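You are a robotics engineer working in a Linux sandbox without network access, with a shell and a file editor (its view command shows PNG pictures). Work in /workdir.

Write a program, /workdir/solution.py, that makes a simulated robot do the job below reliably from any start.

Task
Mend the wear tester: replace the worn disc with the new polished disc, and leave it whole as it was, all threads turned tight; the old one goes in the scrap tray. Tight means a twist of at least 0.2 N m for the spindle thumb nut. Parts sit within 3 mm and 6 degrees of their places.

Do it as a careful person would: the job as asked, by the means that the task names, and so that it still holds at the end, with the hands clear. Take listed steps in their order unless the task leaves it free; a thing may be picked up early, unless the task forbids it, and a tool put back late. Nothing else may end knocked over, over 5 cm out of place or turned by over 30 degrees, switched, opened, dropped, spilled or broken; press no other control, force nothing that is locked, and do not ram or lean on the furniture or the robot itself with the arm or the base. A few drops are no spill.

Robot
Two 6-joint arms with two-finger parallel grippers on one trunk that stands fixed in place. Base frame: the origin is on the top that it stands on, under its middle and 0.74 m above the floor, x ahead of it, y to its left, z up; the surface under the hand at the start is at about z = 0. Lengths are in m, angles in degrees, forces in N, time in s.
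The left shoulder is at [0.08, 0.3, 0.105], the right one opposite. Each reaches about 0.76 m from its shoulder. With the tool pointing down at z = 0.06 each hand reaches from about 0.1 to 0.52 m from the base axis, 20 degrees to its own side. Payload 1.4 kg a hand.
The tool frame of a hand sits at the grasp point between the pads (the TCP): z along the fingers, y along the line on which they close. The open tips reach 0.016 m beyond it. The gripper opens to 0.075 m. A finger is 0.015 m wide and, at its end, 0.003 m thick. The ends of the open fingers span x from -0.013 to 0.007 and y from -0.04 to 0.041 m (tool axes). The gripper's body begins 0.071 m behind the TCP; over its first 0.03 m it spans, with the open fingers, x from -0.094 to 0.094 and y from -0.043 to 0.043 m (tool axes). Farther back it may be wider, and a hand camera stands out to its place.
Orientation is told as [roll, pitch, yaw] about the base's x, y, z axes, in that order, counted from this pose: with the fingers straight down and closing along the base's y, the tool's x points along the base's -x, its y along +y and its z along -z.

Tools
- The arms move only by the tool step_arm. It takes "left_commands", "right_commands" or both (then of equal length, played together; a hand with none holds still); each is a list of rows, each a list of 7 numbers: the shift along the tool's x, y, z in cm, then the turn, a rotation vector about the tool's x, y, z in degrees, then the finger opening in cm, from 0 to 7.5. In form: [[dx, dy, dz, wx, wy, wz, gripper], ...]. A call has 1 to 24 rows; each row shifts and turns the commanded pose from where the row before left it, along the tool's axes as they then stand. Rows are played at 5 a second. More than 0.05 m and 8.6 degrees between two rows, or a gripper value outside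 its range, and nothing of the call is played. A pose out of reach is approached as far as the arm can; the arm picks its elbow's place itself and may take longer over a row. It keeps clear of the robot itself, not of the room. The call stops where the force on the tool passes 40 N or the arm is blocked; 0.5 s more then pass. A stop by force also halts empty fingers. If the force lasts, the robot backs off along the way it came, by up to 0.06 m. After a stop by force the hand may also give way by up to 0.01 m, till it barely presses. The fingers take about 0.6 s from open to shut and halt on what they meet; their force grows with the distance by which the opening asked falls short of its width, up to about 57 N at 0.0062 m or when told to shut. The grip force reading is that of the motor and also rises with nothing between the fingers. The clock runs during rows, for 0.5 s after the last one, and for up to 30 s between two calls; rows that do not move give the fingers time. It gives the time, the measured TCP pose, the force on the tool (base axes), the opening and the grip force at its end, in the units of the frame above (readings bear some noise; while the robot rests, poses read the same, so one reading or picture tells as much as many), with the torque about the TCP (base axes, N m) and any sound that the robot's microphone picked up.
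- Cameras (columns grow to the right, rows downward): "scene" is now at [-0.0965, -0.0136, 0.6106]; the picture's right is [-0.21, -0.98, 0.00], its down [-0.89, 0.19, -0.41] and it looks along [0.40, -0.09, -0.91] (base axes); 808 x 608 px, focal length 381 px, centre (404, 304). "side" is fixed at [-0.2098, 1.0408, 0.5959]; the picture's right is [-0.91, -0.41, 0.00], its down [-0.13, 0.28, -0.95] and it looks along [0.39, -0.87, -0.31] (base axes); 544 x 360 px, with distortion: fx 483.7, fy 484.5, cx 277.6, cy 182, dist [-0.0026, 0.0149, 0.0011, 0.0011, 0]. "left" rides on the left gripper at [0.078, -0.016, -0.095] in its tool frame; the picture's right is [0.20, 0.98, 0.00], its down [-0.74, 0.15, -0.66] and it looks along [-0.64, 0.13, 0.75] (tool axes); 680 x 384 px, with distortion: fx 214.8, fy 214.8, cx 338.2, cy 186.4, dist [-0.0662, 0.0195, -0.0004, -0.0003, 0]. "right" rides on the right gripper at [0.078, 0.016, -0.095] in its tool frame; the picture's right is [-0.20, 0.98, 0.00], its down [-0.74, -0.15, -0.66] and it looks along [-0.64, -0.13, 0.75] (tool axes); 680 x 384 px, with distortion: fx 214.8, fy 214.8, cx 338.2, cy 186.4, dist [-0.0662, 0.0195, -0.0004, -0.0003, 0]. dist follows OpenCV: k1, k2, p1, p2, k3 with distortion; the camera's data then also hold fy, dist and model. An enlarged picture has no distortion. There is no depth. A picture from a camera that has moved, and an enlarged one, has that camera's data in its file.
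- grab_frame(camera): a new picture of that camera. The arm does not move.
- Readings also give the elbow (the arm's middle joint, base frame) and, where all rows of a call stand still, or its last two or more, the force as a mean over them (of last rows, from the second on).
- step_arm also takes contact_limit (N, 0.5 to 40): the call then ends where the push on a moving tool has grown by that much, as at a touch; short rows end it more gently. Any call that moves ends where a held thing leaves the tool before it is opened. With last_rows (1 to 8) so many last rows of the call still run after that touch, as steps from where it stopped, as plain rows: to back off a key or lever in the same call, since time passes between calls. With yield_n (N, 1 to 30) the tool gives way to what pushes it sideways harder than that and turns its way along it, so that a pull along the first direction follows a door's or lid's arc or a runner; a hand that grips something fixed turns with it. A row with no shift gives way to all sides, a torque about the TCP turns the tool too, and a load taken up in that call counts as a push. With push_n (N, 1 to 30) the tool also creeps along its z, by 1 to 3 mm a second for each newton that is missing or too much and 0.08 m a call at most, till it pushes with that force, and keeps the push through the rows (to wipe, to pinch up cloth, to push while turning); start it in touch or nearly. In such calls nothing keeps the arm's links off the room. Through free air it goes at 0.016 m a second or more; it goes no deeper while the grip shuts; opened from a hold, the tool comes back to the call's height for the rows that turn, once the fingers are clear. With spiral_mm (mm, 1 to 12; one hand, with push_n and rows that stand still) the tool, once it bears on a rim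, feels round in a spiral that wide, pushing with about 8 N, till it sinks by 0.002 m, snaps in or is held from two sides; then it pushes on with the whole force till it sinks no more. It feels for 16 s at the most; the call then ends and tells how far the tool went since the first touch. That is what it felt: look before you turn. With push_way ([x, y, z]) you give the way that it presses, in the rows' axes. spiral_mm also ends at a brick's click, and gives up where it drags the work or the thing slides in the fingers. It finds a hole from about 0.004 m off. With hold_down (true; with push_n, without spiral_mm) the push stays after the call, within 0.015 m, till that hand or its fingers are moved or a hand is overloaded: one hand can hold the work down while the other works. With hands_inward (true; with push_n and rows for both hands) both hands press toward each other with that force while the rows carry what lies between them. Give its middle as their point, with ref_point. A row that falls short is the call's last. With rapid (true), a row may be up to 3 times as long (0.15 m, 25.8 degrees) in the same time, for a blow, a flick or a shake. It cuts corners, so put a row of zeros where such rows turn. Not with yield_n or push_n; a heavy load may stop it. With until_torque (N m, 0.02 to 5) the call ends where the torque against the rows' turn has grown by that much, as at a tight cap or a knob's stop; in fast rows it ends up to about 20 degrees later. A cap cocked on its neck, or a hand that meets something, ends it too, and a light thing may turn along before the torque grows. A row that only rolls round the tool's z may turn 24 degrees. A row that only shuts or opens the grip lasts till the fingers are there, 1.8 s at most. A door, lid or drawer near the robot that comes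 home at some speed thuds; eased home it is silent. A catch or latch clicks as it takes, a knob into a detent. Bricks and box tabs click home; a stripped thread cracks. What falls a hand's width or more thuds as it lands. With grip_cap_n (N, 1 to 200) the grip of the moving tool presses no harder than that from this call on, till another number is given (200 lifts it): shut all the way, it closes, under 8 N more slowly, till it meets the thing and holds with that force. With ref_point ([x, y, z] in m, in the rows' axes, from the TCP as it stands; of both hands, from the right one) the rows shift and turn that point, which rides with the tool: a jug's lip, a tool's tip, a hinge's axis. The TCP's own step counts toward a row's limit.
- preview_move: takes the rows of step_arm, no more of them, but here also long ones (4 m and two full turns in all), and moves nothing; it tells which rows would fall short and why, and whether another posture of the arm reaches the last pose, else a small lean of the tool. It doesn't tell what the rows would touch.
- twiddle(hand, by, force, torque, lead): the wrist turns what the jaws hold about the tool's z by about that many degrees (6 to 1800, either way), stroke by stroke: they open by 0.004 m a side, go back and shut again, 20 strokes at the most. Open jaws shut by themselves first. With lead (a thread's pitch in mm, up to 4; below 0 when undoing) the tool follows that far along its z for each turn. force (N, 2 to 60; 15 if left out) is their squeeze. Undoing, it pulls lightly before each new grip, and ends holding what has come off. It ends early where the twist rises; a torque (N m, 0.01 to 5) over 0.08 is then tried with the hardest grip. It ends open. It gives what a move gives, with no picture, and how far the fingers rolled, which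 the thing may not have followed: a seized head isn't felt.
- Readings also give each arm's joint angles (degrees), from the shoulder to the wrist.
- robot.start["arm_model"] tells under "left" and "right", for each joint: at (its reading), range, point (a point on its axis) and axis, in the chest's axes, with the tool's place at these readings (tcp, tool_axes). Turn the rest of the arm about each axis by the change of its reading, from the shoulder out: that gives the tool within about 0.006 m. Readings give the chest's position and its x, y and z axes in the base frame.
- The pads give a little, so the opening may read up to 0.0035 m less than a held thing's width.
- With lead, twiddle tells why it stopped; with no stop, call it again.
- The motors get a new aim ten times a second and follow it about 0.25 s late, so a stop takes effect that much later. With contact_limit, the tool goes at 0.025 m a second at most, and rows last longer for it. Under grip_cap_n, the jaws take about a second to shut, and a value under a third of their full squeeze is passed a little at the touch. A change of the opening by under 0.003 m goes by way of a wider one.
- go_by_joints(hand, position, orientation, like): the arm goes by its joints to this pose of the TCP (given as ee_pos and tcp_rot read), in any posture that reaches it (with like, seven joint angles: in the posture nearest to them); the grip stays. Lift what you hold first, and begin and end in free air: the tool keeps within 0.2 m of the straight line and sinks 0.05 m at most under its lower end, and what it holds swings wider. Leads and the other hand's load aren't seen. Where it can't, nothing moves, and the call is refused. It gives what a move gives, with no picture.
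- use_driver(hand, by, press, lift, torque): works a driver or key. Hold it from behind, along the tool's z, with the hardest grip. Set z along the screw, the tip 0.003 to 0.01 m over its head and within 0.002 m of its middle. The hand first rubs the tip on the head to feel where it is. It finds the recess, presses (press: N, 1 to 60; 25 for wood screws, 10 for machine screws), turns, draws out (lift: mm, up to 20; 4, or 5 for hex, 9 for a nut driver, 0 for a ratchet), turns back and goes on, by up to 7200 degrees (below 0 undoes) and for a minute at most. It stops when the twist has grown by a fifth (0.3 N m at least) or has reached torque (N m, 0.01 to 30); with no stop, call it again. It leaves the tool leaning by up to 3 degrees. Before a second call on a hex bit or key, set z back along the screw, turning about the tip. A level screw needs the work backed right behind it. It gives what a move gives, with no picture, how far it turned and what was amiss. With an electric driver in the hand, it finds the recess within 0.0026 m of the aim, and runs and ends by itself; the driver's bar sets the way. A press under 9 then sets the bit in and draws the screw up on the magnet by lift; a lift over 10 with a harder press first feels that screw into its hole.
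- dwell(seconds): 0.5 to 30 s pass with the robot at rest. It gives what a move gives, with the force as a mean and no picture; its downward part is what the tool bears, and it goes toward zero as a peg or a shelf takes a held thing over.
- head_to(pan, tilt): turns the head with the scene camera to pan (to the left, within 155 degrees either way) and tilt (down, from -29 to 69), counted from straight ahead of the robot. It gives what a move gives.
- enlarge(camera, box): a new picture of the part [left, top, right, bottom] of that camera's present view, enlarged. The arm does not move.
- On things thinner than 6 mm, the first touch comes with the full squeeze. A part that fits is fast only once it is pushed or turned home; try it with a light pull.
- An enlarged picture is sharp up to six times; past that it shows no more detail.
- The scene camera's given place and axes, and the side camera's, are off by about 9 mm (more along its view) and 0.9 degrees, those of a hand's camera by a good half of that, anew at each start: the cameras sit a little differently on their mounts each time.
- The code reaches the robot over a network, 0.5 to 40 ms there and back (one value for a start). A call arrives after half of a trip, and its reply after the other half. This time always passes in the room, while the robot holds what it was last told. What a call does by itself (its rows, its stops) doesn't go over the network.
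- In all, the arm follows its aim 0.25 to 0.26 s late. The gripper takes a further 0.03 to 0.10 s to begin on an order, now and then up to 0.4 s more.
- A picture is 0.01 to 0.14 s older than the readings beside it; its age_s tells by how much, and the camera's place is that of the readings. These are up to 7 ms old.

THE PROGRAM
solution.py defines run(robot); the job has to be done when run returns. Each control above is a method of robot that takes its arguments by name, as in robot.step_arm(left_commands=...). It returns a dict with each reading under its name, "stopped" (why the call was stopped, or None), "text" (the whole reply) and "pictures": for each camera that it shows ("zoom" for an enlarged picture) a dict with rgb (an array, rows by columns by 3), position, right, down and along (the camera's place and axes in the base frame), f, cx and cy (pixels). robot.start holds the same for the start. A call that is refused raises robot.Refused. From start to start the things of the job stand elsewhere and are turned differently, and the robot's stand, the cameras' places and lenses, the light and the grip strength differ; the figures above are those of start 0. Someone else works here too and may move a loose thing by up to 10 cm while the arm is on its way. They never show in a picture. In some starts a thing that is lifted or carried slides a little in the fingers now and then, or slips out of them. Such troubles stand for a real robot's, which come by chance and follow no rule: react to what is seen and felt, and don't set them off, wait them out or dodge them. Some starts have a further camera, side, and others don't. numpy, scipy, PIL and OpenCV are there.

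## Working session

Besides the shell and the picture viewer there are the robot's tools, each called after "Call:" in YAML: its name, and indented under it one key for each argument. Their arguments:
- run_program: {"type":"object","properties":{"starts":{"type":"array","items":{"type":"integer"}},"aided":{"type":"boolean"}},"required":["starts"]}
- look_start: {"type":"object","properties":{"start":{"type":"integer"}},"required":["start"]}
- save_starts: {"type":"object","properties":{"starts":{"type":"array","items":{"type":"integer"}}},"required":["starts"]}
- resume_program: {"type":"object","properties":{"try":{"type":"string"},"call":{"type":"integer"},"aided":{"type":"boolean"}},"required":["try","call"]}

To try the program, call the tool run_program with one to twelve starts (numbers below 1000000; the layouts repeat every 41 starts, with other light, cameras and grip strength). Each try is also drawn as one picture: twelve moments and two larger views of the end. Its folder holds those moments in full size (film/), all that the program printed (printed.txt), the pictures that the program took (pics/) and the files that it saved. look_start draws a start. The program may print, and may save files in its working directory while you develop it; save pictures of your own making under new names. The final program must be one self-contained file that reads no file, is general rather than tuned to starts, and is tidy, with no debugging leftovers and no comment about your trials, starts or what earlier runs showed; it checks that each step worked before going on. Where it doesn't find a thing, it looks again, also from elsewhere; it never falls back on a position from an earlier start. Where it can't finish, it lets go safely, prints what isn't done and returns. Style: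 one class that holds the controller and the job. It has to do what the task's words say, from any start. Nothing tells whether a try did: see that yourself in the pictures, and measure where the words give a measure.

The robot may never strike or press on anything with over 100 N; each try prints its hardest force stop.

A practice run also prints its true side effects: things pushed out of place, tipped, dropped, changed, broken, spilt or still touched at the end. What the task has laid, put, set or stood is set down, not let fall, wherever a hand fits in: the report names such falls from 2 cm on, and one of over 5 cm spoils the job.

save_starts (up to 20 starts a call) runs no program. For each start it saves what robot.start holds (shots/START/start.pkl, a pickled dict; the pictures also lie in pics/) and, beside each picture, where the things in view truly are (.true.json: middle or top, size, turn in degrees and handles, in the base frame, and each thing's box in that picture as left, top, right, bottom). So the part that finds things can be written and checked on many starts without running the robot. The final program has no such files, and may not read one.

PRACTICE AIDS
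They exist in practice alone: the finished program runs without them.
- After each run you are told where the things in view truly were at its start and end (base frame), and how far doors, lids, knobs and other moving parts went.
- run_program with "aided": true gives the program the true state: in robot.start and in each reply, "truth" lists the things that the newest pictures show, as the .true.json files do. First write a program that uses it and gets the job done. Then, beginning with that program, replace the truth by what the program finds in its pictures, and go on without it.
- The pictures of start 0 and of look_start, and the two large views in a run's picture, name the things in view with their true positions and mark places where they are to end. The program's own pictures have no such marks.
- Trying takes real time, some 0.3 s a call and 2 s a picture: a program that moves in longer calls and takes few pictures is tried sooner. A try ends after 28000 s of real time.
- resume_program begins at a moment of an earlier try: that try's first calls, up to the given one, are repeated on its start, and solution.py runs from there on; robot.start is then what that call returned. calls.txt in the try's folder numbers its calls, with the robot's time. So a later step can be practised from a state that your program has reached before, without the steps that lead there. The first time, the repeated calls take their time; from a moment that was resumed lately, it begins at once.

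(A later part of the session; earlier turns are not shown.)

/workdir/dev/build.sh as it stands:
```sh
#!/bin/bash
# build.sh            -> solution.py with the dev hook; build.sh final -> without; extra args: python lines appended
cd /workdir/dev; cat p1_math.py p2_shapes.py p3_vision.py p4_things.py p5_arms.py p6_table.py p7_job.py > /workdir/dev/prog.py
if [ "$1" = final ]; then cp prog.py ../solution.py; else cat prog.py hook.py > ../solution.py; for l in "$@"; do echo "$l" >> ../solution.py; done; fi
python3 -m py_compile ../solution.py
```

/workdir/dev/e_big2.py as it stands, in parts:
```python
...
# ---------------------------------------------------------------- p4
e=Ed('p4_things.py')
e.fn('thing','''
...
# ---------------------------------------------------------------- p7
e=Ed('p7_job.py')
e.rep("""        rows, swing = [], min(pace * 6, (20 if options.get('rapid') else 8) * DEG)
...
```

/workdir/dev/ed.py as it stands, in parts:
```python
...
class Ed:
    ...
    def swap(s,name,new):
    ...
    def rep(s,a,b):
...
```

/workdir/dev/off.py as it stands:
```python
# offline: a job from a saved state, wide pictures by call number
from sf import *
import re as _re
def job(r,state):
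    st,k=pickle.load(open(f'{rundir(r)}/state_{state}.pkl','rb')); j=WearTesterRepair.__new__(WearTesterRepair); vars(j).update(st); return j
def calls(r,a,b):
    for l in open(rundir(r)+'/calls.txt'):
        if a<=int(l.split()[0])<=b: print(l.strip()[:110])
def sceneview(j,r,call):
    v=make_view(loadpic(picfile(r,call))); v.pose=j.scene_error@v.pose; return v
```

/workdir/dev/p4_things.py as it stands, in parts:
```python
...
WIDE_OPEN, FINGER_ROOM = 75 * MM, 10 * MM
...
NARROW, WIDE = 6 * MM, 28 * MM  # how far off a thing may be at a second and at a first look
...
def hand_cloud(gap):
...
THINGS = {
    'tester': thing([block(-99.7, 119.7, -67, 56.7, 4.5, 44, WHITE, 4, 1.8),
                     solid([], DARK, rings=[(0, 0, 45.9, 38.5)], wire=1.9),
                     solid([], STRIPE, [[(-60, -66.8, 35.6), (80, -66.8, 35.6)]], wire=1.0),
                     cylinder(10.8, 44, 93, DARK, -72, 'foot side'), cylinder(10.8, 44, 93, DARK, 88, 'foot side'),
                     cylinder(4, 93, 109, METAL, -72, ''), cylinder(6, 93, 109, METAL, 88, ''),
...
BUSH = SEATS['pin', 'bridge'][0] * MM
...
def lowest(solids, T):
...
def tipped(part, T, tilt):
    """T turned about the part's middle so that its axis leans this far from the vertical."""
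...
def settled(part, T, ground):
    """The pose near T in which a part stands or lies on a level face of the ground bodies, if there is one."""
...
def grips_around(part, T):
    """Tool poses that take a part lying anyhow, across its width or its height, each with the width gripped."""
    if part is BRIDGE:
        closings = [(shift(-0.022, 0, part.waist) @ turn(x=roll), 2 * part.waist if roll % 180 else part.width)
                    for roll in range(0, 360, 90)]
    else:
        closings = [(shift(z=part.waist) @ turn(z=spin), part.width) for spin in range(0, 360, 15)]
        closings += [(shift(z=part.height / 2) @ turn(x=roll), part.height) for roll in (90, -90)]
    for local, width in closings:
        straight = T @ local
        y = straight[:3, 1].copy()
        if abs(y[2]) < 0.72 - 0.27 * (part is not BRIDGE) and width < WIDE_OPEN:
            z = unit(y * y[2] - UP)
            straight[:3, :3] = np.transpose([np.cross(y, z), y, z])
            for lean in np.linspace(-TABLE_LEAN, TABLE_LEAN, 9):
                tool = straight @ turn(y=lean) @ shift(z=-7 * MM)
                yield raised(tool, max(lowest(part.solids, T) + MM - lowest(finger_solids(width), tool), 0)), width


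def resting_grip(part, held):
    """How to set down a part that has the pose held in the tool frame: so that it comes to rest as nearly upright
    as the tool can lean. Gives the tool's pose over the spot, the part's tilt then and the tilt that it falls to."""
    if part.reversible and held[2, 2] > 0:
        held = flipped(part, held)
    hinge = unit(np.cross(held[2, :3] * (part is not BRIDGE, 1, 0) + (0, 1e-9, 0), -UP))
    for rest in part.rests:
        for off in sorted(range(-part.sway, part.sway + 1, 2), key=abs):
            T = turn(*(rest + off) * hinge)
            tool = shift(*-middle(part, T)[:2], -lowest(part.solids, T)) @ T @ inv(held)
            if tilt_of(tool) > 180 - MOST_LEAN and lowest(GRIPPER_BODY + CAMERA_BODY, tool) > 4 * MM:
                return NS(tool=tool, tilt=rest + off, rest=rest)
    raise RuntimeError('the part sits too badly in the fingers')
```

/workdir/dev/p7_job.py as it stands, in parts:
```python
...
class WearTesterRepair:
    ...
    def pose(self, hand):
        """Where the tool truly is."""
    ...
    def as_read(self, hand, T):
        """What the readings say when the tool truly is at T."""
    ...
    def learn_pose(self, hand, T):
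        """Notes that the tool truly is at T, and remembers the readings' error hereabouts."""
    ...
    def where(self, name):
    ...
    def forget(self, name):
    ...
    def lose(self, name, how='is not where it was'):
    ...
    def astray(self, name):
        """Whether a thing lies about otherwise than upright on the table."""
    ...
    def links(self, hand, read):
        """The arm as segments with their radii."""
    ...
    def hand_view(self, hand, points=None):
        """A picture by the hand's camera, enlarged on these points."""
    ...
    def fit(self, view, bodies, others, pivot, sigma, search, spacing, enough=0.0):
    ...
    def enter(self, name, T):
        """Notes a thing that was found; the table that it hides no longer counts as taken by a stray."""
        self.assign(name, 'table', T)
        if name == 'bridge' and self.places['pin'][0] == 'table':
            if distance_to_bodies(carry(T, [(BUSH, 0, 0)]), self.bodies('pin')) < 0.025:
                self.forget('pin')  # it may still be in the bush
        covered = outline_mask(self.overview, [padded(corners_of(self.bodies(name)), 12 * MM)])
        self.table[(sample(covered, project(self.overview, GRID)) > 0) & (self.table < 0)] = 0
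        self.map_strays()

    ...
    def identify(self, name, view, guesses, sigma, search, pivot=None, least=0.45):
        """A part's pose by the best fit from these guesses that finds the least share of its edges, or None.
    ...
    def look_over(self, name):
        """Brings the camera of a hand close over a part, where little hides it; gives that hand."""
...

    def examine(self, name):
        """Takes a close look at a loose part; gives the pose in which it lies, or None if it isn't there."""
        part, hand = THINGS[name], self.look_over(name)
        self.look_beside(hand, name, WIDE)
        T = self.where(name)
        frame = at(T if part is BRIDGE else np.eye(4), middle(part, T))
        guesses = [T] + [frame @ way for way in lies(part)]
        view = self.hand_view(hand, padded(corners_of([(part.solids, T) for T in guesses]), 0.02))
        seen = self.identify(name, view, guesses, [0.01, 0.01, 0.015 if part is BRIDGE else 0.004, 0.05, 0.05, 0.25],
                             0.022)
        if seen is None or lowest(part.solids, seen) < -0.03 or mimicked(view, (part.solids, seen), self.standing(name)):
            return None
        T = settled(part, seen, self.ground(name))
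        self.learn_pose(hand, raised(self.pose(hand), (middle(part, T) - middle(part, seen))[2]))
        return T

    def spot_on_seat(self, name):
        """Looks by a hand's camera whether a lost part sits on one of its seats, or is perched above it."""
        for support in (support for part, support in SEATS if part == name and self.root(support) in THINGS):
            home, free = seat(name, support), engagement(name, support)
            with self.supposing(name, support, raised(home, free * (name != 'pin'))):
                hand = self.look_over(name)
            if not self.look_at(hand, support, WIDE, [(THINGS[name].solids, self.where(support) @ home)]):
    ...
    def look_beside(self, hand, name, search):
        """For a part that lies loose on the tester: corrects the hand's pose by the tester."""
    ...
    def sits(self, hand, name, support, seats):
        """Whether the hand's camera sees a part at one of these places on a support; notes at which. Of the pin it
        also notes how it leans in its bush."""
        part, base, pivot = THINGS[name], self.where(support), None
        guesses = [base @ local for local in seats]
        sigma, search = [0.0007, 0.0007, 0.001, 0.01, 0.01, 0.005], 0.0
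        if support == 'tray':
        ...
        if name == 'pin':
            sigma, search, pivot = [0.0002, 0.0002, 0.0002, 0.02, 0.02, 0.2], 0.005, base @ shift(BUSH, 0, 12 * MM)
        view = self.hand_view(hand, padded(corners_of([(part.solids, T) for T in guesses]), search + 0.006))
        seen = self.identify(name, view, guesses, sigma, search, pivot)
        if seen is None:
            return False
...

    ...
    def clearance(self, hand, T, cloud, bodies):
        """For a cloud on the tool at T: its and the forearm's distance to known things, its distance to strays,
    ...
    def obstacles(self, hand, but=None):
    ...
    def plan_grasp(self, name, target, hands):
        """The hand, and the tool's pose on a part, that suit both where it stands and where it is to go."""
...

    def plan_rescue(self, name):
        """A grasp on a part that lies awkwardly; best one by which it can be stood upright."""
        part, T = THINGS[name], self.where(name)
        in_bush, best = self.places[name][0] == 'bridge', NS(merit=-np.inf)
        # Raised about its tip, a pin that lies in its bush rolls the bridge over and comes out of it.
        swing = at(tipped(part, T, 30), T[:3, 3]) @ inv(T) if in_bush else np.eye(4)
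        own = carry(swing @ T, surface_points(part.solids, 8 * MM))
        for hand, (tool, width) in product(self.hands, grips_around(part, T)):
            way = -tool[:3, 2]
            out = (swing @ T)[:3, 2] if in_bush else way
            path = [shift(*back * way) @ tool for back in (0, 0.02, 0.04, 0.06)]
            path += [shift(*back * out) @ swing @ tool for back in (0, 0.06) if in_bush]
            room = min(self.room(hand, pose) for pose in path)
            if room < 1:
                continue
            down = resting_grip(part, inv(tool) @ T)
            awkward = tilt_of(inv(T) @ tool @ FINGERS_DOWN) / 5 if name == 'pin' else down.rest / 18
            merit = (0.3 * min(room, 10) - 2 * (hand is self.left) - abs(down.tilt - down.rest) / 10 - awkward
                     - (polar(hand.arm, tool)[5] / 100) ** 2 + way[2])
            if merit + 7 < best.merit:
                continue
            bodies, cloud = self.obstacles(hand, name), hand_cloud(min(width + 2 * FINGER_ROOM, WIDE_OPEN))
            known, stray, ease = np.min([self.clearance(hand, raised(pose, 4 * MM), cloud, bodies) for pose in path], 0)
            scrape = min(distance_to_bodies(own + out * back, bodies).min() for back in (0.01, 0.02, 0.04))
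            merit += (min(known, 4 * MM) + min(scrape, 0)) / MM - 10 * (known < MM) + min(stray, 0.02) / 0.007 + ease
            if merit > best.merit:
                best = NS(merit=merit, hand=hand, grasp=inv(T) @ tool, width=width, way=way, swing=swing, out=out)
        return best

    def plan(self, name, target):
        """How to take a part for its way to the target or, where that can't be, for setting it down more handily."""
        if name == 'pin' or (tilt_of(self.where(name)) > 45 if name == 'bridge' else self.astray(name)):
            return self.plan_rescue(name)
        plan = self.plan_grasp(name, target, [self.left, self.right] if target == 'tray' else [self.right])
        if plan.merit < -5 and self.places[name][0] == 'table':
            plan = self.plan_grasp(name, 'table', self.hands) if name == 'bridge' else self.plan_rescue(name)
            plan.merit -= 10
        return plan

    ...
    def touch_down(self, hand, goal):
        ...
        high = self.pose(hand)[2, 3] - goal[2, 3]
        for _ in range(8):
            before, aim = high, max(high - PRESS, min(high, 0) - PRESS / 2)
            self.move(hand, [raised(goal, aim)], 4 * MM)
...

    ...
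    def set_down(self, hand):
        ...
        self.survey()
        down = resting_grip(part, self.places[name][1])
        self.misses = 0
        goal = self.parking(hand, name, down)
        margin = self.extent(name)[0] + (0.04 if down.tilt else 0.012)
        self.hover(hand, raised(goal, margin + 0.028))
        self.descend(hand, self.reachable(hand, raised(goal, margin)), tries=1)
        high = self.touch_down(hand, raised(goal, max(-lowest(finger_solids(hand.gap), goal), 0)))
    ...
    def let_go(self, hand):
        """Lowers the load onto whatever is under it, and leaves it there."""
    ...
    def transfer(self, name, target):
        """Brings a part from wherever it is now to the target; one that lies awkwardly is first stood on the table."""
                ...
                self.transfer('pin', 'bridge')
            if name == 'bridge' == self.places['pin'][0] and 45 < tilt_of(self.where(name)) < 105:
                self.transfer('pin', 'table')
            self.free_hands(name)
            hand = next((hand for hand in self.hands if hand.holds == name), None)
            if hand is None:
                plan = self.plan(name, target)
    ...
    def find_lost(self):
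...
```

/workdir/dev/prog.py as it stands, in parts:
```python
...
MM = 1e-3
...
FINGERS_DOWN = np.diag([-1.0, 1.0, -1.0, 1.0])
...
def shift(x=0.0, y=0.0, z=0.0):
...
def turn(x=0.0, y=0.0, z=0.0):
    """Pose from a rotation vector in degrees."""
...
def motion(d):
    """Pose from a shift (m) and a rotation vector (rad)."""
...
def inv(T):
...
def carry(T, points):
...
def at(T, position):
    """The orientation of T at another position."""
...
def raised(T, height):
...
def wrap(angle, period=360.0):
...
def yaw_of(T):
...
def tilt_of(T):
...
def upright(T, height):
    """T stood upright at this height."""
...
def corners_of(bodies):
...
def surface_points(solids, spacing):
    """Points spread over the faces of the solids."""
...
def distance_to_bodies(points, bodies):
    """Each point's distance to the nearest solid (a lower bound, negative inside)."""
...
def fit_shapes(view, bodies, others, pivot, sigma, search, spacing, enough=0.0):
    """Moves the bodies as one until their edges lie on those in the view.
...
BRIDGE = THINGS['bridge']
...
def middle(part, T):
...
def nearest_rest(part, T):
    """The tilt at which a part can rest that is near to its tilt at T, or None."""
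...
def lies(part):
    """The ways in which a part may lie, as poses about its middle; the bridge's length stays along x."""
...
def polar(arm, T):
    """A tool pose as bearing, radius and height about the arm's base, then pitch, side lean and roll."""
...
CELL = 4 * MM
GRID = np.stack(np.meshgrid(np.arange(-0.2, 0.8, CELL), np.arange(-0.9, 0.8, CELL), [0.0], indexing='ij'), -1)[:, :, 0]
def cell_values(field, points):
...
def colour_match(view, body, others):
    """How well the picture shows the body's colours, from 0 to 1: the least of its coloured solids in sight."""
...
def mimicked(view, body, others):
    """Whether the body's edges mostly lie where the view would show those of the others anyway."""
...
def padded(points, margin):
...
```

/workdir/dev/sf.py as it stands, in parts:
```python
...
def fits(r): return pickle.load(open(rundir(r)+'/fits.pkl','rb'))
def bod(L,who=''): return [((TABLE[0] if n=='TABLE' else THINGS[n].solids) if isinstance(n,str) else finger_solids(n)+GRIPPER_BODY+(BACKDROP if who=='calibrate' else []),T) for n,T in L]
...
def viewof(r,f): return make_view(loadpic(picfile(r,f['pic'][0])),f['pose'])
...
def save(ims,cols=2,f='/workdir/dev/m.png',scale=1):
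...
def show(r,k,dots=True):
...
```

```bash
cd /workdir/dev; grep -E "^  #(49|50|52|55|56) fit" ../runs/031_start19/log.txt | cut -c1-150; grep -E "^  #(55|57|58|59|65) fit" ../runs/031_start33/log.txt | cut -c1-150;  grep -E "^  #(8[4-9]|9[0-9]|10[0-9]|11[0-3]) " ../runs/031_start8/log.txt | cut -c1-150
```

```text
  #49 fit64 identify ['bridge'] d[10.4 9.5 -10.8|-0.3 1.5 6.5] share 0.66 n 159 merit 0.33 ev 37 tilt 148 z -11
  #49 fit65 identify ['bridge'] d[-5.6 4.3 11.4|29.0 -25.7 -12.0] share 0.52 n 137 merit 0.29 ev 30 tilt 141 z 2
  #49 fit73 identify ['bridge'] d[11.2 9.6 -13.0|-5.3 3.2 5.7] share 0.57 n 93 merit 0.31 ev 24 tilt 133 z -12
  #52 fit77 identify ['bridge'] d[-3.7 -4.2 -6.6|-11.1 -2.0 -8.2] share 0.61 n 156 merit 0.36 ev 47 tilt 157 z 8
  #52 fit78 identify ['bridge'] d[-3.7 -4.2 -6.6|-11.1 -2.0 -8.2] share 0.61 n 156 merit 0.36 ev 47 tilt 157 z 8
  #52 fit86 identify ['bridge'] d[-6.6 1.9 -3.9|-9.8 -1.7 -7.5] share 0.61 n 157 merit 0.35 ev 47 tilt 156 z 9
  #55 fit95 look_at ['bridge', 'TABLE'] d[21.3 0.2 -6.5|-1.5 -1.9 -1.0] share 0.78 n 125 merit 0.44 ev 48
  #56 fit100 identify ['pin'] d[-0.0 0.0 0.1|-1.1 2.6 4.4] share 0.48 n 45 merit 0.22 ev 6 tilt 160 z -31
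  #56 fit97 identify ['pin'] d[0.0 0.1 0.2|0.5 1.5 2.4] share 0.41 n 40 merit 0.20 ev 3 tilt 159 z -25
  #56 fit98 identify ['pin'] d[0.1 0.1 -0.1|-1.1 0.6 3.5] share 0.40 n 38 merit 0.20 ev 3 tilt 158 z -26
  #55 fit76 identify ['bridge'] d[-20.0 4.9 11.2|-7.9 -6.2 -0.4] share 0.88 n 144 merit 0.42 ev 44 tilt 80 z 9
  #55 fit77 identify ['bridge'] d[-20.0 4.9 11.2|-7.9 -6.2 -0.4] share 0.88 n 144 merit 0.42 ev 44 tilt 80 z 9
  #55 fit81 identify ['bridge'] d[-19.0 5.5 10.9|-7.4 -6.3 -0.3] share 0.82 n 135 merit 0.39 ev 39 tilt 100 z 8
  #57 fit93 look_at ['bridge', 'TABLE'] d[-9.5 -0.0 -2.4|-10.9 -0.4 -0.0] share 0.77 n 126 merit 0.36 ev 34
  #58 fit103 identify ['pin'] d[0.3 0.3 -0.3|-3.8 3.0 11.7] share 0.42 n 81 merit 0.19 ev 2 tilt 94 z 1
  #58 fit104 identify ['pin'] d[0.2 0.2 -0.2|-5.2 2.2 7.9] share 0.35 n 69 merit 0.15 ev -7 tilt 95 z 0
  #58 fit102 identify ['pin'] d[0.2 0.1 0.2|-2.3 3.7 0.7] share 0.33 n 67 merit 0.14 ev -9 tilt 92 z 3
  #65 fit389 identify ['pin'] d[-2.7 7.4 -8.0|8.4 6.9 14.0] share 0.84 n 118 merit 0.37 ev 32 tilt 92 z -6
  #65 fit390 identify ['pin'] d[-2.7 7.4 -8.1|8.0 7.2 2.2] share 0.84 n 118 merit 0.37 ev 32 tilt 92 z -6
  #65 fit377 identify ['pin'] d[-5.2 6.6 -5.5|-4.5 -4.6 -18.9] share 0.53 n 62 merit 0.28 ev 15 tilt 87 z -4
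  #84 travel right [ 37 329 235 -20   0 -50] cpu 0.6 gaps [43.  8.] from [37. 32.] to [77. 79.] n 14
  #85 fit220 look_at ['worn disc', 'TABLE'] d[0.8 1.4 0.3|0.0 -0.1 -0.4] share 0.90 n 447 merit 0.54 ev 182
  #86 fit221 identify ['bridge'] d[-0.1 -0.1 0.6|-1.4 -0.2 0.1] share 0.13 n 33 merit 0.04 ev -40 tilt 1 z 92
  #86 fit222 identify ['bridge'] d[-0.1 -0.4 0.3|1.8 0.2 -0.1] share 0.08 n 22 merit 0.02 ev -45 tilt 2 z 107
  #88 fit225 identify ['bridge'] d[1.9 -1.0 9.0|3.6 -2.3 -3.6] share 0.59 n 117 merit 0.38 ev 44 tilt 86 z 3
  #88 fit236 identify ['bridge'] d[-5.5 -11.3 -4.1|-10.9 8.9 7.7] share 0.57 n 112 merit 0.38 ev 43 tilt 138 z -8
  #88 fit227 identify ['bridge'] d[-4.8 -3.2 -4.5|11.1 -10.0 -10.4] share 0.58 n 117 merit 0.37 ev 41 tilt 142 z -8
  #88 examine bridge table mid [ 0.507 -0.426  0.058] tilt 36 yaw 139 | truth [0.363, -0.212, 0.012] tilt 0 yaw -116.0
  #89 travel right [-16 385 178 -14   0 -50] cpu 0.8 gaps [ 49. -12.] from [101.  75.] to [ 49. -12.] n 18
  #90 fit239 look_at ['worn disc', 'TABLE'] d[0.0 0.0 0.0|0.0 0.0 0.0] share 0.00 n 0 merit 0.00 ev 0
  #91 fit251 identify ['bridge'] d[-21.6 -9.6 18.2|5.8 -0.0 -10.4] share 0.32 n 53 merit 0.17 ev -2 tilt 105 z 11
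  #91 fit247 identify ['bridge'] d[-21.1 -11.2 15.7|4.3 -0.3 -9.3] share 0.32 n 57 merit 0.16 ev -3 tilt 104 z 10
  #91 fit243 identify ['bridge'] d[-23.1 -13.1 11.9|0.1 6.3 -3.9] share 0.27 n 42 merit 0.15 ev -5 tilt 83 z 5
  #91 examined None
  #92 travel right [-45 200 210 -20   0   0] cpu 0.1 gaps [148.  -8.] from [135. -12.] to [153.  16.] n 15
  #94 fit259 identify ['bridge'] d[2.0 -1.2 8.1|3.7 -2.1 -3.4] share 0.60 n 120 merit 0.39 ev 45 tilt 86 z 2
  #94 fit272 identify ['bridge'] d[0.9 1.4 0.0|13.8 -5.8 -2.1] share 0.81 n 79 merit 0.54 ev 44 tilt 45 z -9
  #94 fit266 identify ['bridge'] d[-6.5 -6.4 -3.9|4.1 -3.7 -4.2] share 0.61 n 111 merit 0.39 ev 42 tilt 59 z -9
  #94 examine bridge table mid [ 0.507 -0.425  0.06 ] tilt 59 yaw -42 | truth [0.363, -0.212, 0.012] tilt 0 yaw -116.0
  #95 travel right [-16 384 180 -13   0 -50] cpu 0.1 gaps [ 37. -12.] from [157.  24.] to [ 37. -12.] n 14
  #96 fit273 look_at ['worn disc', 'TABLE'] d[0.0 0.0 0.0|0.0 0.0 0.0] share 0.00 n 0 merit 0.00 ev 0
  #97 fit280 identify ['bridge'] d[-14.6 -19.1 14.7|3.8 -0.7 -7.1] share 0.33 n 34 merit 0.17 ev -0 tilt 81 z 12
  #97 fit276 identify ['bridge'] d[-10.1 -14.6 29.3|5.1 -3.6 -7.1] share 0.30 n 26 merit 0.14 ev -2 tilt 102 z 28
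  #97 fit285 identify ['bridge'] d[-13.0 -14.7 19.1|-4.2 2.1 -1.5] share 0.33 n 44 merit 0.15 ev -4 tilt 52 z 21
  #97 examined None
  #99 fit328 identify ['bridge'] d[9.0 -8.9 11.2|-7.3 -1.7 -1.0] share 0.53 n 105 merit 0.32 ev 30 tilt 131 z 16
  #99 fit324 identify ['bridge'] d[9.0 -8.8 11.2|-7.2 -1.7 -1.0] share 0.50 n 105 merit 0.30 ev 28 tilt 49 z 17
  #99 fit334 identify ['bridge'] d[9.1 -9.3 11.1|-7.5 -1.6 -1.1] share 0.51 n 101 merit 0.31 ev 28 tilt 132 z 17
  #100 travel right [ 45 200 210 -20   0   0] cpu 0.5 gaps [ 80. -12.] from [141. -12.] to [ 84. -12.] n 18
  #103 fit367 identify ['bridge'] d[17.7 6.4 -27.9|10.1 -7.4 14.4] share 0.93 n 127 merit 0.56 ev 61 tilt 179 z -16
  #103 fit347 identify ['bridge'] d[3.1 10.2 -8.7|-1.0 -0.4 4.2] share 0.92 n 126 merit 0.56 ev 60 tilt 1 z -6
  #103 fit363 identify ['bridge'] d[15.7 7.4 -25.3|11.2 -7.5 15.2] share 0.96 n 131 merit 0.55 ev 59 tilt 0 z -1
  #103 examine bridge table mid [ 0.358 -0.207  0.006] tilt 0 yaw -116 | truth [0.363, -0.212, 0.012] tilt 0 yaw -116.0
  #104 travel right [ 17 313 126  -3   0   0] cpu 0.1 gaps [39.  8.] from [ 79. -12.] to [39. 16.] n 12
  #105 fit387 identify ['bridge'] d[-2.4 -0.2 -3.2|-1.3 -3.4 -0.0] share 0.94 n 128 merit 0.47 ev 46 tilt 4 z -4
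  #105 fit388 identify ['bridge'] d[-2.4 -0.2 -3.2|-1.3 -3.4 -0.0] share 0.94 n 128 merit 0.47 ev 46 tilt 4 z -4
  #105 fit389 identify ['bridge'] d[-2.2 -0.5 -3.8|17.8 34.2 0.5] share 0.94 n 128 merit 0.47 ev 46 tilt 7 z -6
  #105 examined mid [ 0.356 -0.207  0.006] tilt 0 yaw -116 |  truth [0.363, -0.212, 0.012] tilt 0 yaw -116.0
  #105 found bridge table mid [ 0.356 -0.207  0.006] tilt 0 yaw -116 | truth [0.363, -0.212, 0.012] tilt 0 yaw -116.0
  #106 travel right [ 18 315  65   0   0  45] cpu 0.6 gaps [ 5. 24.] from [43. 16.] to [ 5. 40.] n 11
  #107 fit404 look_at ['bridge', 'TABLE'] d[0.7 -4.9 0.6|0.4 -0.2 0.1] share 0.92 n 137 merit 0.44 ev 44
  #108 descend z 39.5 calls 1 miss[-4.4 1.0 -20.9|0.1 1.8 -0.6] trim[-2.9 1.3 -3.3|-0.4 0.2 0.4] F[3.1, 0.8, 14.4]
  #109 fit405 look_at ['bridge', 'TABLE'] d[0.0 -0.7 -0.7|0.1 -0.1 -0.0] share 0.94 n 126 merit 0.46 ev 43
  #112 descend z 17.5 calls 3 miss[-2.7 1.7 -40.3|0.9 1.4 -0.4] trim[-11.4 5.3 -15.0|0.2 4.0 -0.7] F[2.3, 0.0, 30.1]
  #113 step_arm {} STOP stopped in row 1 (right hand): the force on the tool passed its limit at 40 N (the readings are from after the stop); the comm
  #113 fingers 0 gap 0.0 force 0.1 F[-1.2, 0.1, 2.0]
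```

```bash
cd /workdir/dev; cat > sm.py <<'EOF'
# sm.py run:fit run:fit ...
from sf import *
if os.path.exists('m.png'): os.remove('m.png')
save([show(a.split(':')[0],abs(int(a.split(':')[1])),not a.split(':')[1].startswith('-')) for a in sys.argv[1:]],3,scale=.72)
EOF
python3 sm.py 031_start19:64 031_start19:77 031_start19:100 031_start33:76 031_start33:93 031_start33:103 031_start8:225 031_start8:363 031_start8:387
```

```text
(no output)
```

View /workdir/dev/m.png

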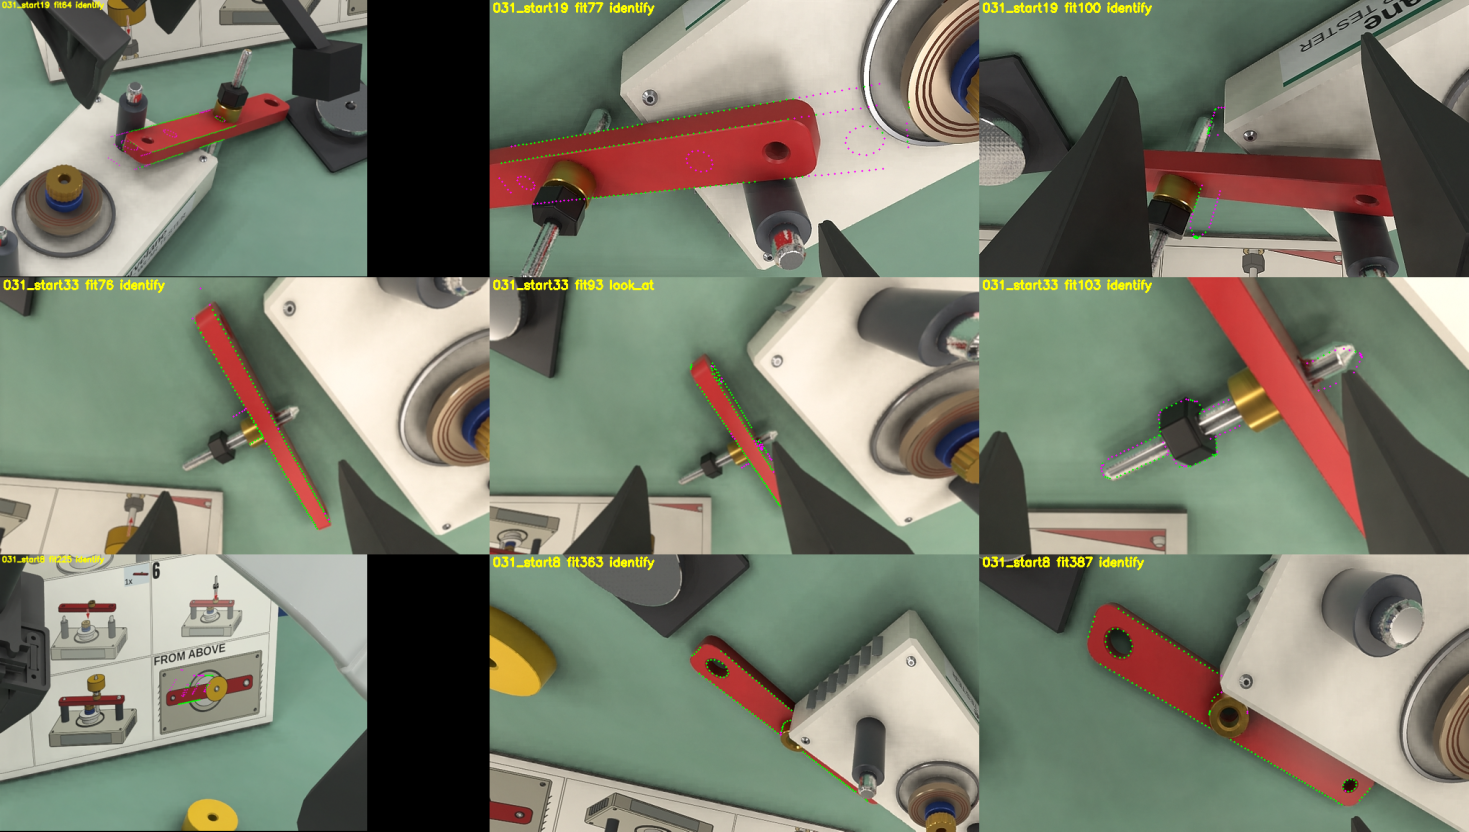

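```bash
cd /workdir/dev; cat > t43.py <<'EOF'
from off import *
import re,time
from multiprocessing import Pool
def cases():
  for d in sorted(glob.glob('/workdir/runs/02[4-9]_*')+glob.glob('/workdir/runs/03*')):
    r=os.path.basename(d)
    try: L=open(d+'/log.txt').read().split('\n')
    except Exception: continue
    k=0
    for i,l in enumerate(L):
        m=re.match(r'  #(\d+) examined mid \[(.*?)\] tilt (\d+).*truth (\[.*?\]) tilt (\d+) yaw (\S+)',l)
        if not m: continue
        ks=[int(x) for ll in L[i-5:i] for x in re.findall(r"#%s fit(\d+) identify \['bridge"%m[1],ll)]
        if ks and k<2: k+=1; yield r,int(m[1]),m[2],int(m[3]),eval(m[4]),int(m[5]),float(m[6])
def one(c):
    r,call,mid,tilt,tc,tt,ty=c
    F=[f for f in fits(r) if f['pic'][0]==call and f['who']=='identify']; f=F[0]; v=viewof(r,f)
    T=f['bodies'][0][1]; others=bod(f['others']); frame=at(T,middle(BRIDGE,T)); res=[]; t0=time.time()
    for slide in (0,-0.03,0.03):
      for way in lies(BRIDGE):
        G=frame@shift(slide)@way
        fd=fit_shapes(v,[(BRIDGE.solids,G)],others,shift(*middle(BRIDGE,G)),np.array([.01,.01,.015,.15,.15,.25]),.022,BRIDGE.spacing)
        G=fd.motion@G
        if fd.share>.45 and fd.count>20:
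            m=colour_match(v,(BRIDGE.solids,G),others); res.append((fd.evidence*(.05+min(m,.3))*(.8 if nearest_rest(BRIDGE,G) is None else 1),slide,G,fd.share,m))
    if not res: return f'{r} {call} none'
    s,slide,G,sh,m=max(res,key=lambda x:x[0])
    return f'{r} {call} old err {np.linalg.norm(np.array(mid.split(),float)-tc)*1e3:.0f} tilt {tilt} | new err {np.linalg.norm(middle(BRIDGE,G)-tc)*1e3:.0f} tilt {tilt_of(G):.0f} dyaw {wrap(yaw_of(G)-ty):.0f} slide {slide} sh {sh:.2f} m {m:.2f} | true tilt {tt} {time.time()-t0:.0f}s'
if __name__=='__main__':
  for l in Pool(2).imap(one,list(cases())): print(l,flush=True)
EOF
OMP_NUM_THREADS=1 python3 t43.py
```

```text
027_start18 52 old err 16 tilt 90 | new err 17 tilt 90 dyaw -0 slide 0 sh 0.77 m 0.40 | true tilt 90 11s
027_start18 99 old err 14 tilt 0 | new err 16 tilt 4 dyaw -1 slide 0.03 sh 0.76 m 0.55 | true tilt 0 10s
027_start5 362 old err 934 tilt 82 | new err 934 tilt 82 dyaw -21 slide 0 sh 0.58 m 0.04 | true tilt 0 10s
027_start8 51 old err 20 tilt 90 | new err 21 tilt 90 dyaw -0 slide 0 sh 0.85 m 0.47 | true tilt 92 11s
029_start2 54 old err 18 tilt 0 | new err 18 tilt 2 dyaw 0 slide 0.03 sh 0.82 m 0.15 | true tilt 0 10s
029_start3 356 old err 9 tilt 0 | new err 9 tilt 3 dyaw 1 slide 0 sh 0.87 m 0.28 | true tilt 0 11s
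029_start5 357 old err 7 tilt 0 | new err 7 tilt 1 dyaw 0 slide 0 sh 0.88 m 0.49 | true tilt 0 10s
029_start8 52 old err 20 tilt 90 | new err 20 tilt 89 dyaw -1 slide 0 sh 0.87 m 0.40 | true tilt 90 11s
029_start8 91 old err 13 tilt 128 | new err 12 tilt 128 dyaw 0 slide 0 sh 0.71 m 0.42 | true tilt 90 11s
029_start9 355 old err 28 tilt 0 | new err 27 tilt 3 dyaw 1 slide -0.03 sh 0.94 m 0.33 | true tilt 0 10s
031_start1 50 old err 12 tilt 0 | new err 11 tilt 1 dyaw -1 slide -0.03 sh 0.89 m 0.35 | true tilt 0 10s
031_start10 50 old err 7 tilt 90 | new err 7 tilt 89 dyaw 0 slide 0 sh 0.86 m 0.38 | true tilt 90 11s
031_start10 87 old err 10 tilt 0 | new err 5 tilt 2 dyaw 1 slide 0.03 sh 0.92 m 0.42 | true tilt 2 11s
031_start18 51 old err 14 tilt 0 | new err 14 tilt 0 dyaw 0 slide 0 sh 0.90 m 0.24 | true tilt 0 11s
031_start19 52 old err 38 tilt 156 | new err 7 tilt 21 dyaw -1 slide -0.03 sh 0.85 m 0.24 | true tilt 23 10s
031_start25 54 old err 14 tilt 90 | new err 15 tilt 92 dyaw 1 slide 0.03 sh 0.84 m 0.42 | true tilt 91 10s
031_start3 52 old err 12 tilt 0 | new err 13 tilt 2 dyaw 1 slide -0.03 sh 0.92 m 0.29 | true tilt 0 9s
031_start33 55 old err 28 tilt 80 | new err 31 tilt 80 dyaw -0 slide 0 sh 0.88 m 0.46 | true tilt 90 9s
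031_start33 86 old err 27 tilt 90 | new err 31 tilt 87 dyaw -1 slide 0 sh 0.98 m 0.62 | true tilt 90 10s
031_start8 55 old err 19 tilt 90 | new err 21 tilt 90 dyaw -1 slide 0.03 sh 0.87 m 0.41 | true tilt 92 11s
031_start8 105 old err 10 tilt 0 | new err 13 tilt 4 dyaw -0 slide 0 sh 0.94 m 0.41 | true tilt 0 10s
```

```bash
cd /workdir/dev; cat > e_14.py <<'EOF'
from ed import Ed
j=Ed('p7_job.py'); t=Ed('p4_things.py')
j.rep('''        if name == 'bridge' and self.places['pin'][0] == 'table':
            if distance_to_bodies(carry(T, [(BUSH, 0, 0)]), self.bodies('pin')) < 0.025:
                self.forget('pin')  # it may still be in the bush
''','''        if name == 'bridge' and self.astray(name) and self.places['pin'][0] == 'table':
            self.forget('pin')  # it may still be in the bush
''')
j.swap('examine','''
    def examine(self, name):
        """Takes a close look at a loose part; gives the pose in which it lies, or None if it isn't there."""
        part, hand, ground = THINGS[name], self.look_over(name), self.ground(name)
        self.look_beside(hand, name, WIDE)
        T = self.where(name)
        frames = [at(np.eye(4), middle(part, T))]
        if part is BRIDGE:
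            frames = [at(T, middle(part, T)) @ shift(slide) for slide in (0, -0.03, 0.03)]
        guesses = [T] + [frame @ way for frame in frames for way in lies(part)]
        view = self.hand_view(hand, padded(corners_of([(part.solids, T) for T in guesses]), 0.02))
        sigma = [0.01, 0.01, 0.015 if part is BRIDGE else 0.004, 0.05, 0.05, 0.25]
        seen = self.identify(name, view, guesses, sigma, 0.022)
        if seen is None or mimicked(view, (part.solids, seen), ground):
            return None
        gap = distance_to_bodies(carry(seen, surface_points(part.solids, 0.01)), ground).min()
        if gap > 0.03 or lowest(part.solids, seen) < -0.03:
            return None
        T = settled(part, seen, ground)
        self.learn_pose(hand, raised(self.pose(hand), (middle(part, T) - middle(part, seen))[2]))
        return T
''')
j.rep('''            sigma, search, pivot = [0.0002, 0.0002, 0.0002, 0.02, 0.02, 0.2], 0.005, base @ shift(BUSH, 0, 12 * MM)
''','''            sigma = [0.002] * 3 + [0.08, 0.08, 0.2] if self.astray(support) else [0.0002] * 3 + [0.02, 0.02, 0.2]
            search, pivot = 0.005, base @ shift(BUSH, 0, 12 * MM)
''')
j.swap('plan_rescue','''
    def plan_rescue(self, name):
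        """A grasp on a part that lies awkwardly; best one by which it can be stood upright."""
        part, T = THINGS[name], self.where(name)
        in_bush, best = self.places[name][0] == 'bridge', NS(merit=-np.inf)
        # Raised about its tip, a pin that lies in its bush rolls the bridge over and comes out of it.
        swing = at(tipped(part, T, 30), T[:3, 3]) @ inv(T) if in_bush else np.eye(4)
        own = carry(T, surface_points(part.solids, 8 * MM))
        for hand, (tool, width) in product(self.hands, grips_around(part, T)):
            way = -tool[:3, 2]
            out = (swing @ T)[:3, 2] if in_bush else way
            path = [shift(*back * way) @ tool for back in (0, 0.02, 0.04, 0.06)]
            path += [shift(*back * out) @ swing @ tool for back in (0, 0.06) if in_bush]
            room = min(self.room(hand, pose) for pose in path)
            down = room > 1 and resting_grip(part, inv(tool) @ T)
            if not down:
                continue
            awkward = tilt_of(inv(T) @ tool @ FINGERS_DOWN) / 5 if name == 'pin' else down.rest / 18
            merit = (0.3 * min(room, 10) - 2 * (hand is self.left) - abs(down.tilt - down.rest) / 10 - awkward
                     - (polar(hand.arm, tool)[5] / 100) ** 2 + way[2]
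                     - np.linalg.norm(tool[:3, 3] - middle(part, T)) / 0.03)
            if merit + 7 < best.merit:
                continue
            bodies, cloud = self.obstacles(hand, name), hand_cloud(min(width + 2 * FINGER_ROOM, WIDE_OPEN))
            scrape = min(distance_to_bodies(own + out * back, bodies).min() for back in (0.01, 0.02, 0.04))
            bodies += self.bodies(name)[1:]
            known, stray, ease = np.min([self.clearance(hand, raised(pose, 4 * MM), cloud, bodies) for pose in path], 0)
            merit += (min(known, 4 * MM) + min(scrape, 0) * (not in_bush)) / MM - 10 * (known < MM)
            merit += min(stray, 0.02) / 0.007 + ease
            if merit > best.merit:
                best = NS(merit=merit, hand=hand, grasp=inv(T) @ tool, width=width, way=way, swing=swing, out=out)
        return best
''')
j.rep('''            plan = self.plan_grasp(name, 'table', self.hands) if name == 'bridge' else self.plan_rescue(name)
            plan.merit -= 10
''','''            plan = self.plan_grasp(name, 'table', self.hands) if name == 'bridge' else plan
            plan = self.plan_rescue(name) if plan.merit < -5 else plan
            plan.merit -= 10
''')
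j.rep('''            if name == 'bridge' == self.places['pin'][0] and 45 < tilt_of(self.where(name)) < 105:
                self.transfer('pin', 'table')
''','''            if name == 'bridge' == self.places['pin'][0] and 45 < tilt_of(self.where(name)) < 105:
                if self.plan_rescue('pin').merit > -15:
                    self.transfer('pin', 'table')
                    continue
''')
j.rep('''        down = resting_grip(part, self.places[name][1])
        self.misses = 0
''','''        down = resting_grip(part, self.places[name][1])
        if down is None:
            self.let_go(hand)
            self.lose(name, 'sat too badly in the fingers')
        self.misses = 0
''')
t.rep('''                return NS(tool=tool, tilt=rest + off, rest=rest)
    raise RuntimeError('the part sits too badly in the fingers')''','''                return NS(tool=tool, tilt=rest + off, rest=rest)
    return None''')
t.rep('''as the tool can lean. Gives the tool's pose over the spot, the part's tilt then and the tilt that it falls to."""''',
'''as the tool can lean. Gives the tool's pose over the spot, the part's tilt then and the tilt that it falls to,
    or None."""''')
t.rep('''        closings = [(shift(-0.022, 0, part.waist) @ turn(x=roll), 2 * part.waist if roll % 180 else part.width)
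                    for roll in range(0, 360, 90)]''','''        closings = [(shift(x, 0, part.waist) @ turn(x=roll), 2 * part.waist if roll % 180 else part.width)
                    for x in (-0.022, 0.05, -0.06, 0.075) for roll in range(0, 360, 90)]''')
EOF
python3 e_14.py; grep -n "def bodies" -A3 p7_job.py; grep -n "self.places = " -A2 p7_job.py
```

```text
170:    def bodies(self, root):
171-        return [(THINGS[name].solids, self.where(name)) for name in self.places if self.root(name) == root]
172-
173-    def standing(self, but=None):
20:        self.places = {name: ('lost', np.eye(4)) for name in THINGS}
21-        self.places.update({name: (support, seat(name, support)) for name, support in AS_FOUND.items()})
22-        self.table = np.zeros(GRID.shape[:2])
```

```bash
cd /workdir/dev; ./build.sh; cat > t44.py <<'EOF'
from off import *
j=job('031_start8',58); h=j.right
print('stray cells',(j.stray<0).sum())
p=j.plan_rescue('pin'); T=j.where('pin')@p.grasp
print(p.merit,p.hand.name,polar(h.arm,T).round(3))
for back in (0,0.03,0.06):
    P=shift(*p.way*back)@T; pts=carry(P,hand_cloud(0.042)); L=j.links(h,j.as_read(h,P))
    v=cell_values(j.stray,pts); print(back,'stray',v.min().round(3),pts[v.argmin()].round(3),'knuckle',L[2][1].round(3),cell_values(j.stray,L[2][1]).round(3),'wrist',L[3][1].round(3),cell_values(j.stray,L[3][1]).round(3))
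im=np.zeros(j.table.shape+(3,),'uint8'); im[j.table>0]=(90,160,90); im[j.table<0]=(200,60,60); im[j.stray<0]=(255,150,0)
for q in pts: im[tuple(((q[:2]-GRID[0,0,:2])/CELL).round().astype(int))]=(255,255,255)
im=cv2.resize(im[::-1,::-1],None,fx=2,fy=2,interpolation=0)
if os.path.exists('m.png'): os.remove('m.png')
b=np.array(Image.open('/workdir/runs/031_start8/film/05_'+[f for f in os.listdir('/workdir/runs/031_start8/film') if f.startswith('05_')][0][3:]).convert('RGB'))
W=np.zeros((500,im.shape[1]+b.shape[1],3),'uint8'); W[:im.shape[0],:im.shape[1]]=im; W[:b.shape[0],im.shape[1]:]=b; Image.fromarray(W).save('m.png')
EOF
python3 t44.py; ls ../runs/031_start8/film; grep -h "leant" ../runs/02[5-9]*/log.txt ../runs/03*/log.txt | wc -l;  grep -l "leant" ../runs/02[5-9]*/log.txt ../runs/03*/log.txt
```

```text
stray cells 25784
-18.180881663475375 right [  8.297   0.353   0.025   0.102  23.415 -22.475]
0 stray -0.048 [ 0.516 -0.257  0.095] knuckle [ 0.499 -0.343  0.231] -0.034 wrist [ 0.485 -0.341  0.159] -0.028
0.03 stray -0.04 [ 0.501 -0.262  0.119] knuckle [ 0.501 -0.355  0.258] -0.024 wrist [ 0.486 -0.353  0.186] -0.032
0.06 stray -0.034 [ 0.49  -0.347  0.152] knuckle [ 0.503 -0.368  0.286] -0.012 wrist [ 0.488 -0.366  0.213] -0.022
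00_0s.png
01_5s.png
02_16s.png
03_39s.png
04_64s.png
05_78s.png
06_129s.png
07_157s.png
08_193s.png
09_222s.png
10_250s.png
11_305s.png
6
../runs/027_start12/log.txt
../runs/031_start8/log.txt
```

View /workdir/dev/m.png

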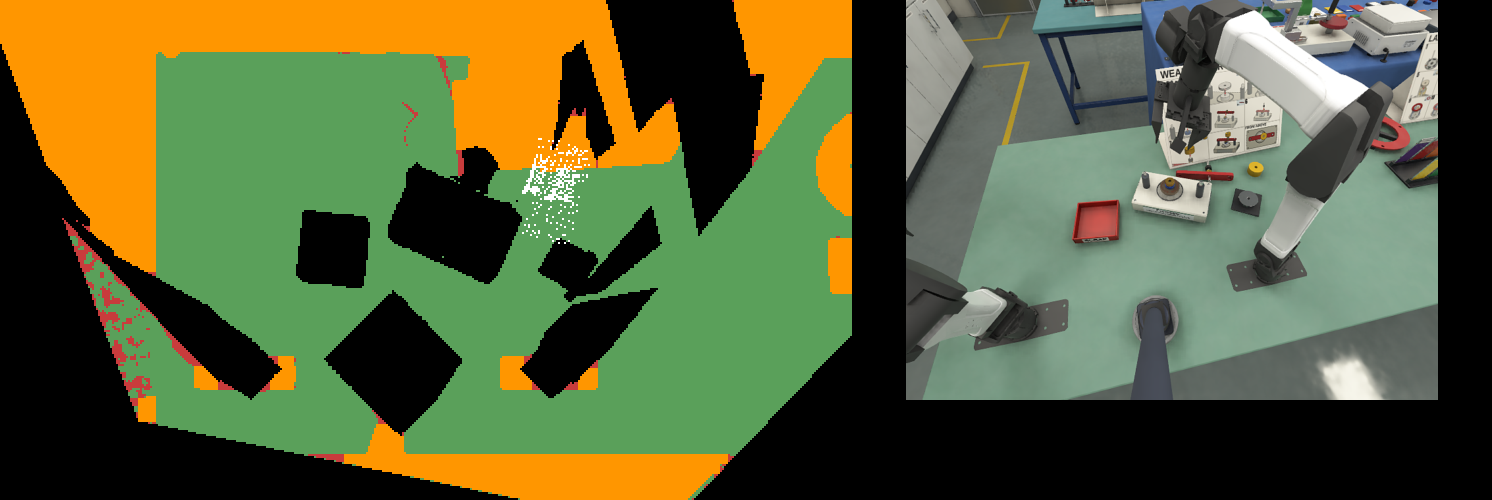

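```bash
cd /workdir/dev; python3 - <<'EOF'
from ed import Ed
j=Ed('p7_job.py')
j.rep("if self.plan_rescue('pin').merit > -15:","if self.plan_rescue('pin').merit > -10 * (1 + turns):")
j.rep('''        for _ in range(8):
            self.find_lost()''','''        for turns in range(8):
            self.find_lost()''')
EOF
./build.sh "PLAN={8:{1:200},19:{1:220,'stop':2},25:{1:180},33:{1:200,'stop':2},10:{1:230},5:{1:200,'stop':2},11:{1:170,'stop':2},21:{1:240,'stop':2},7:{5:100,'stop':6}}"
```

```text
(no output)
```

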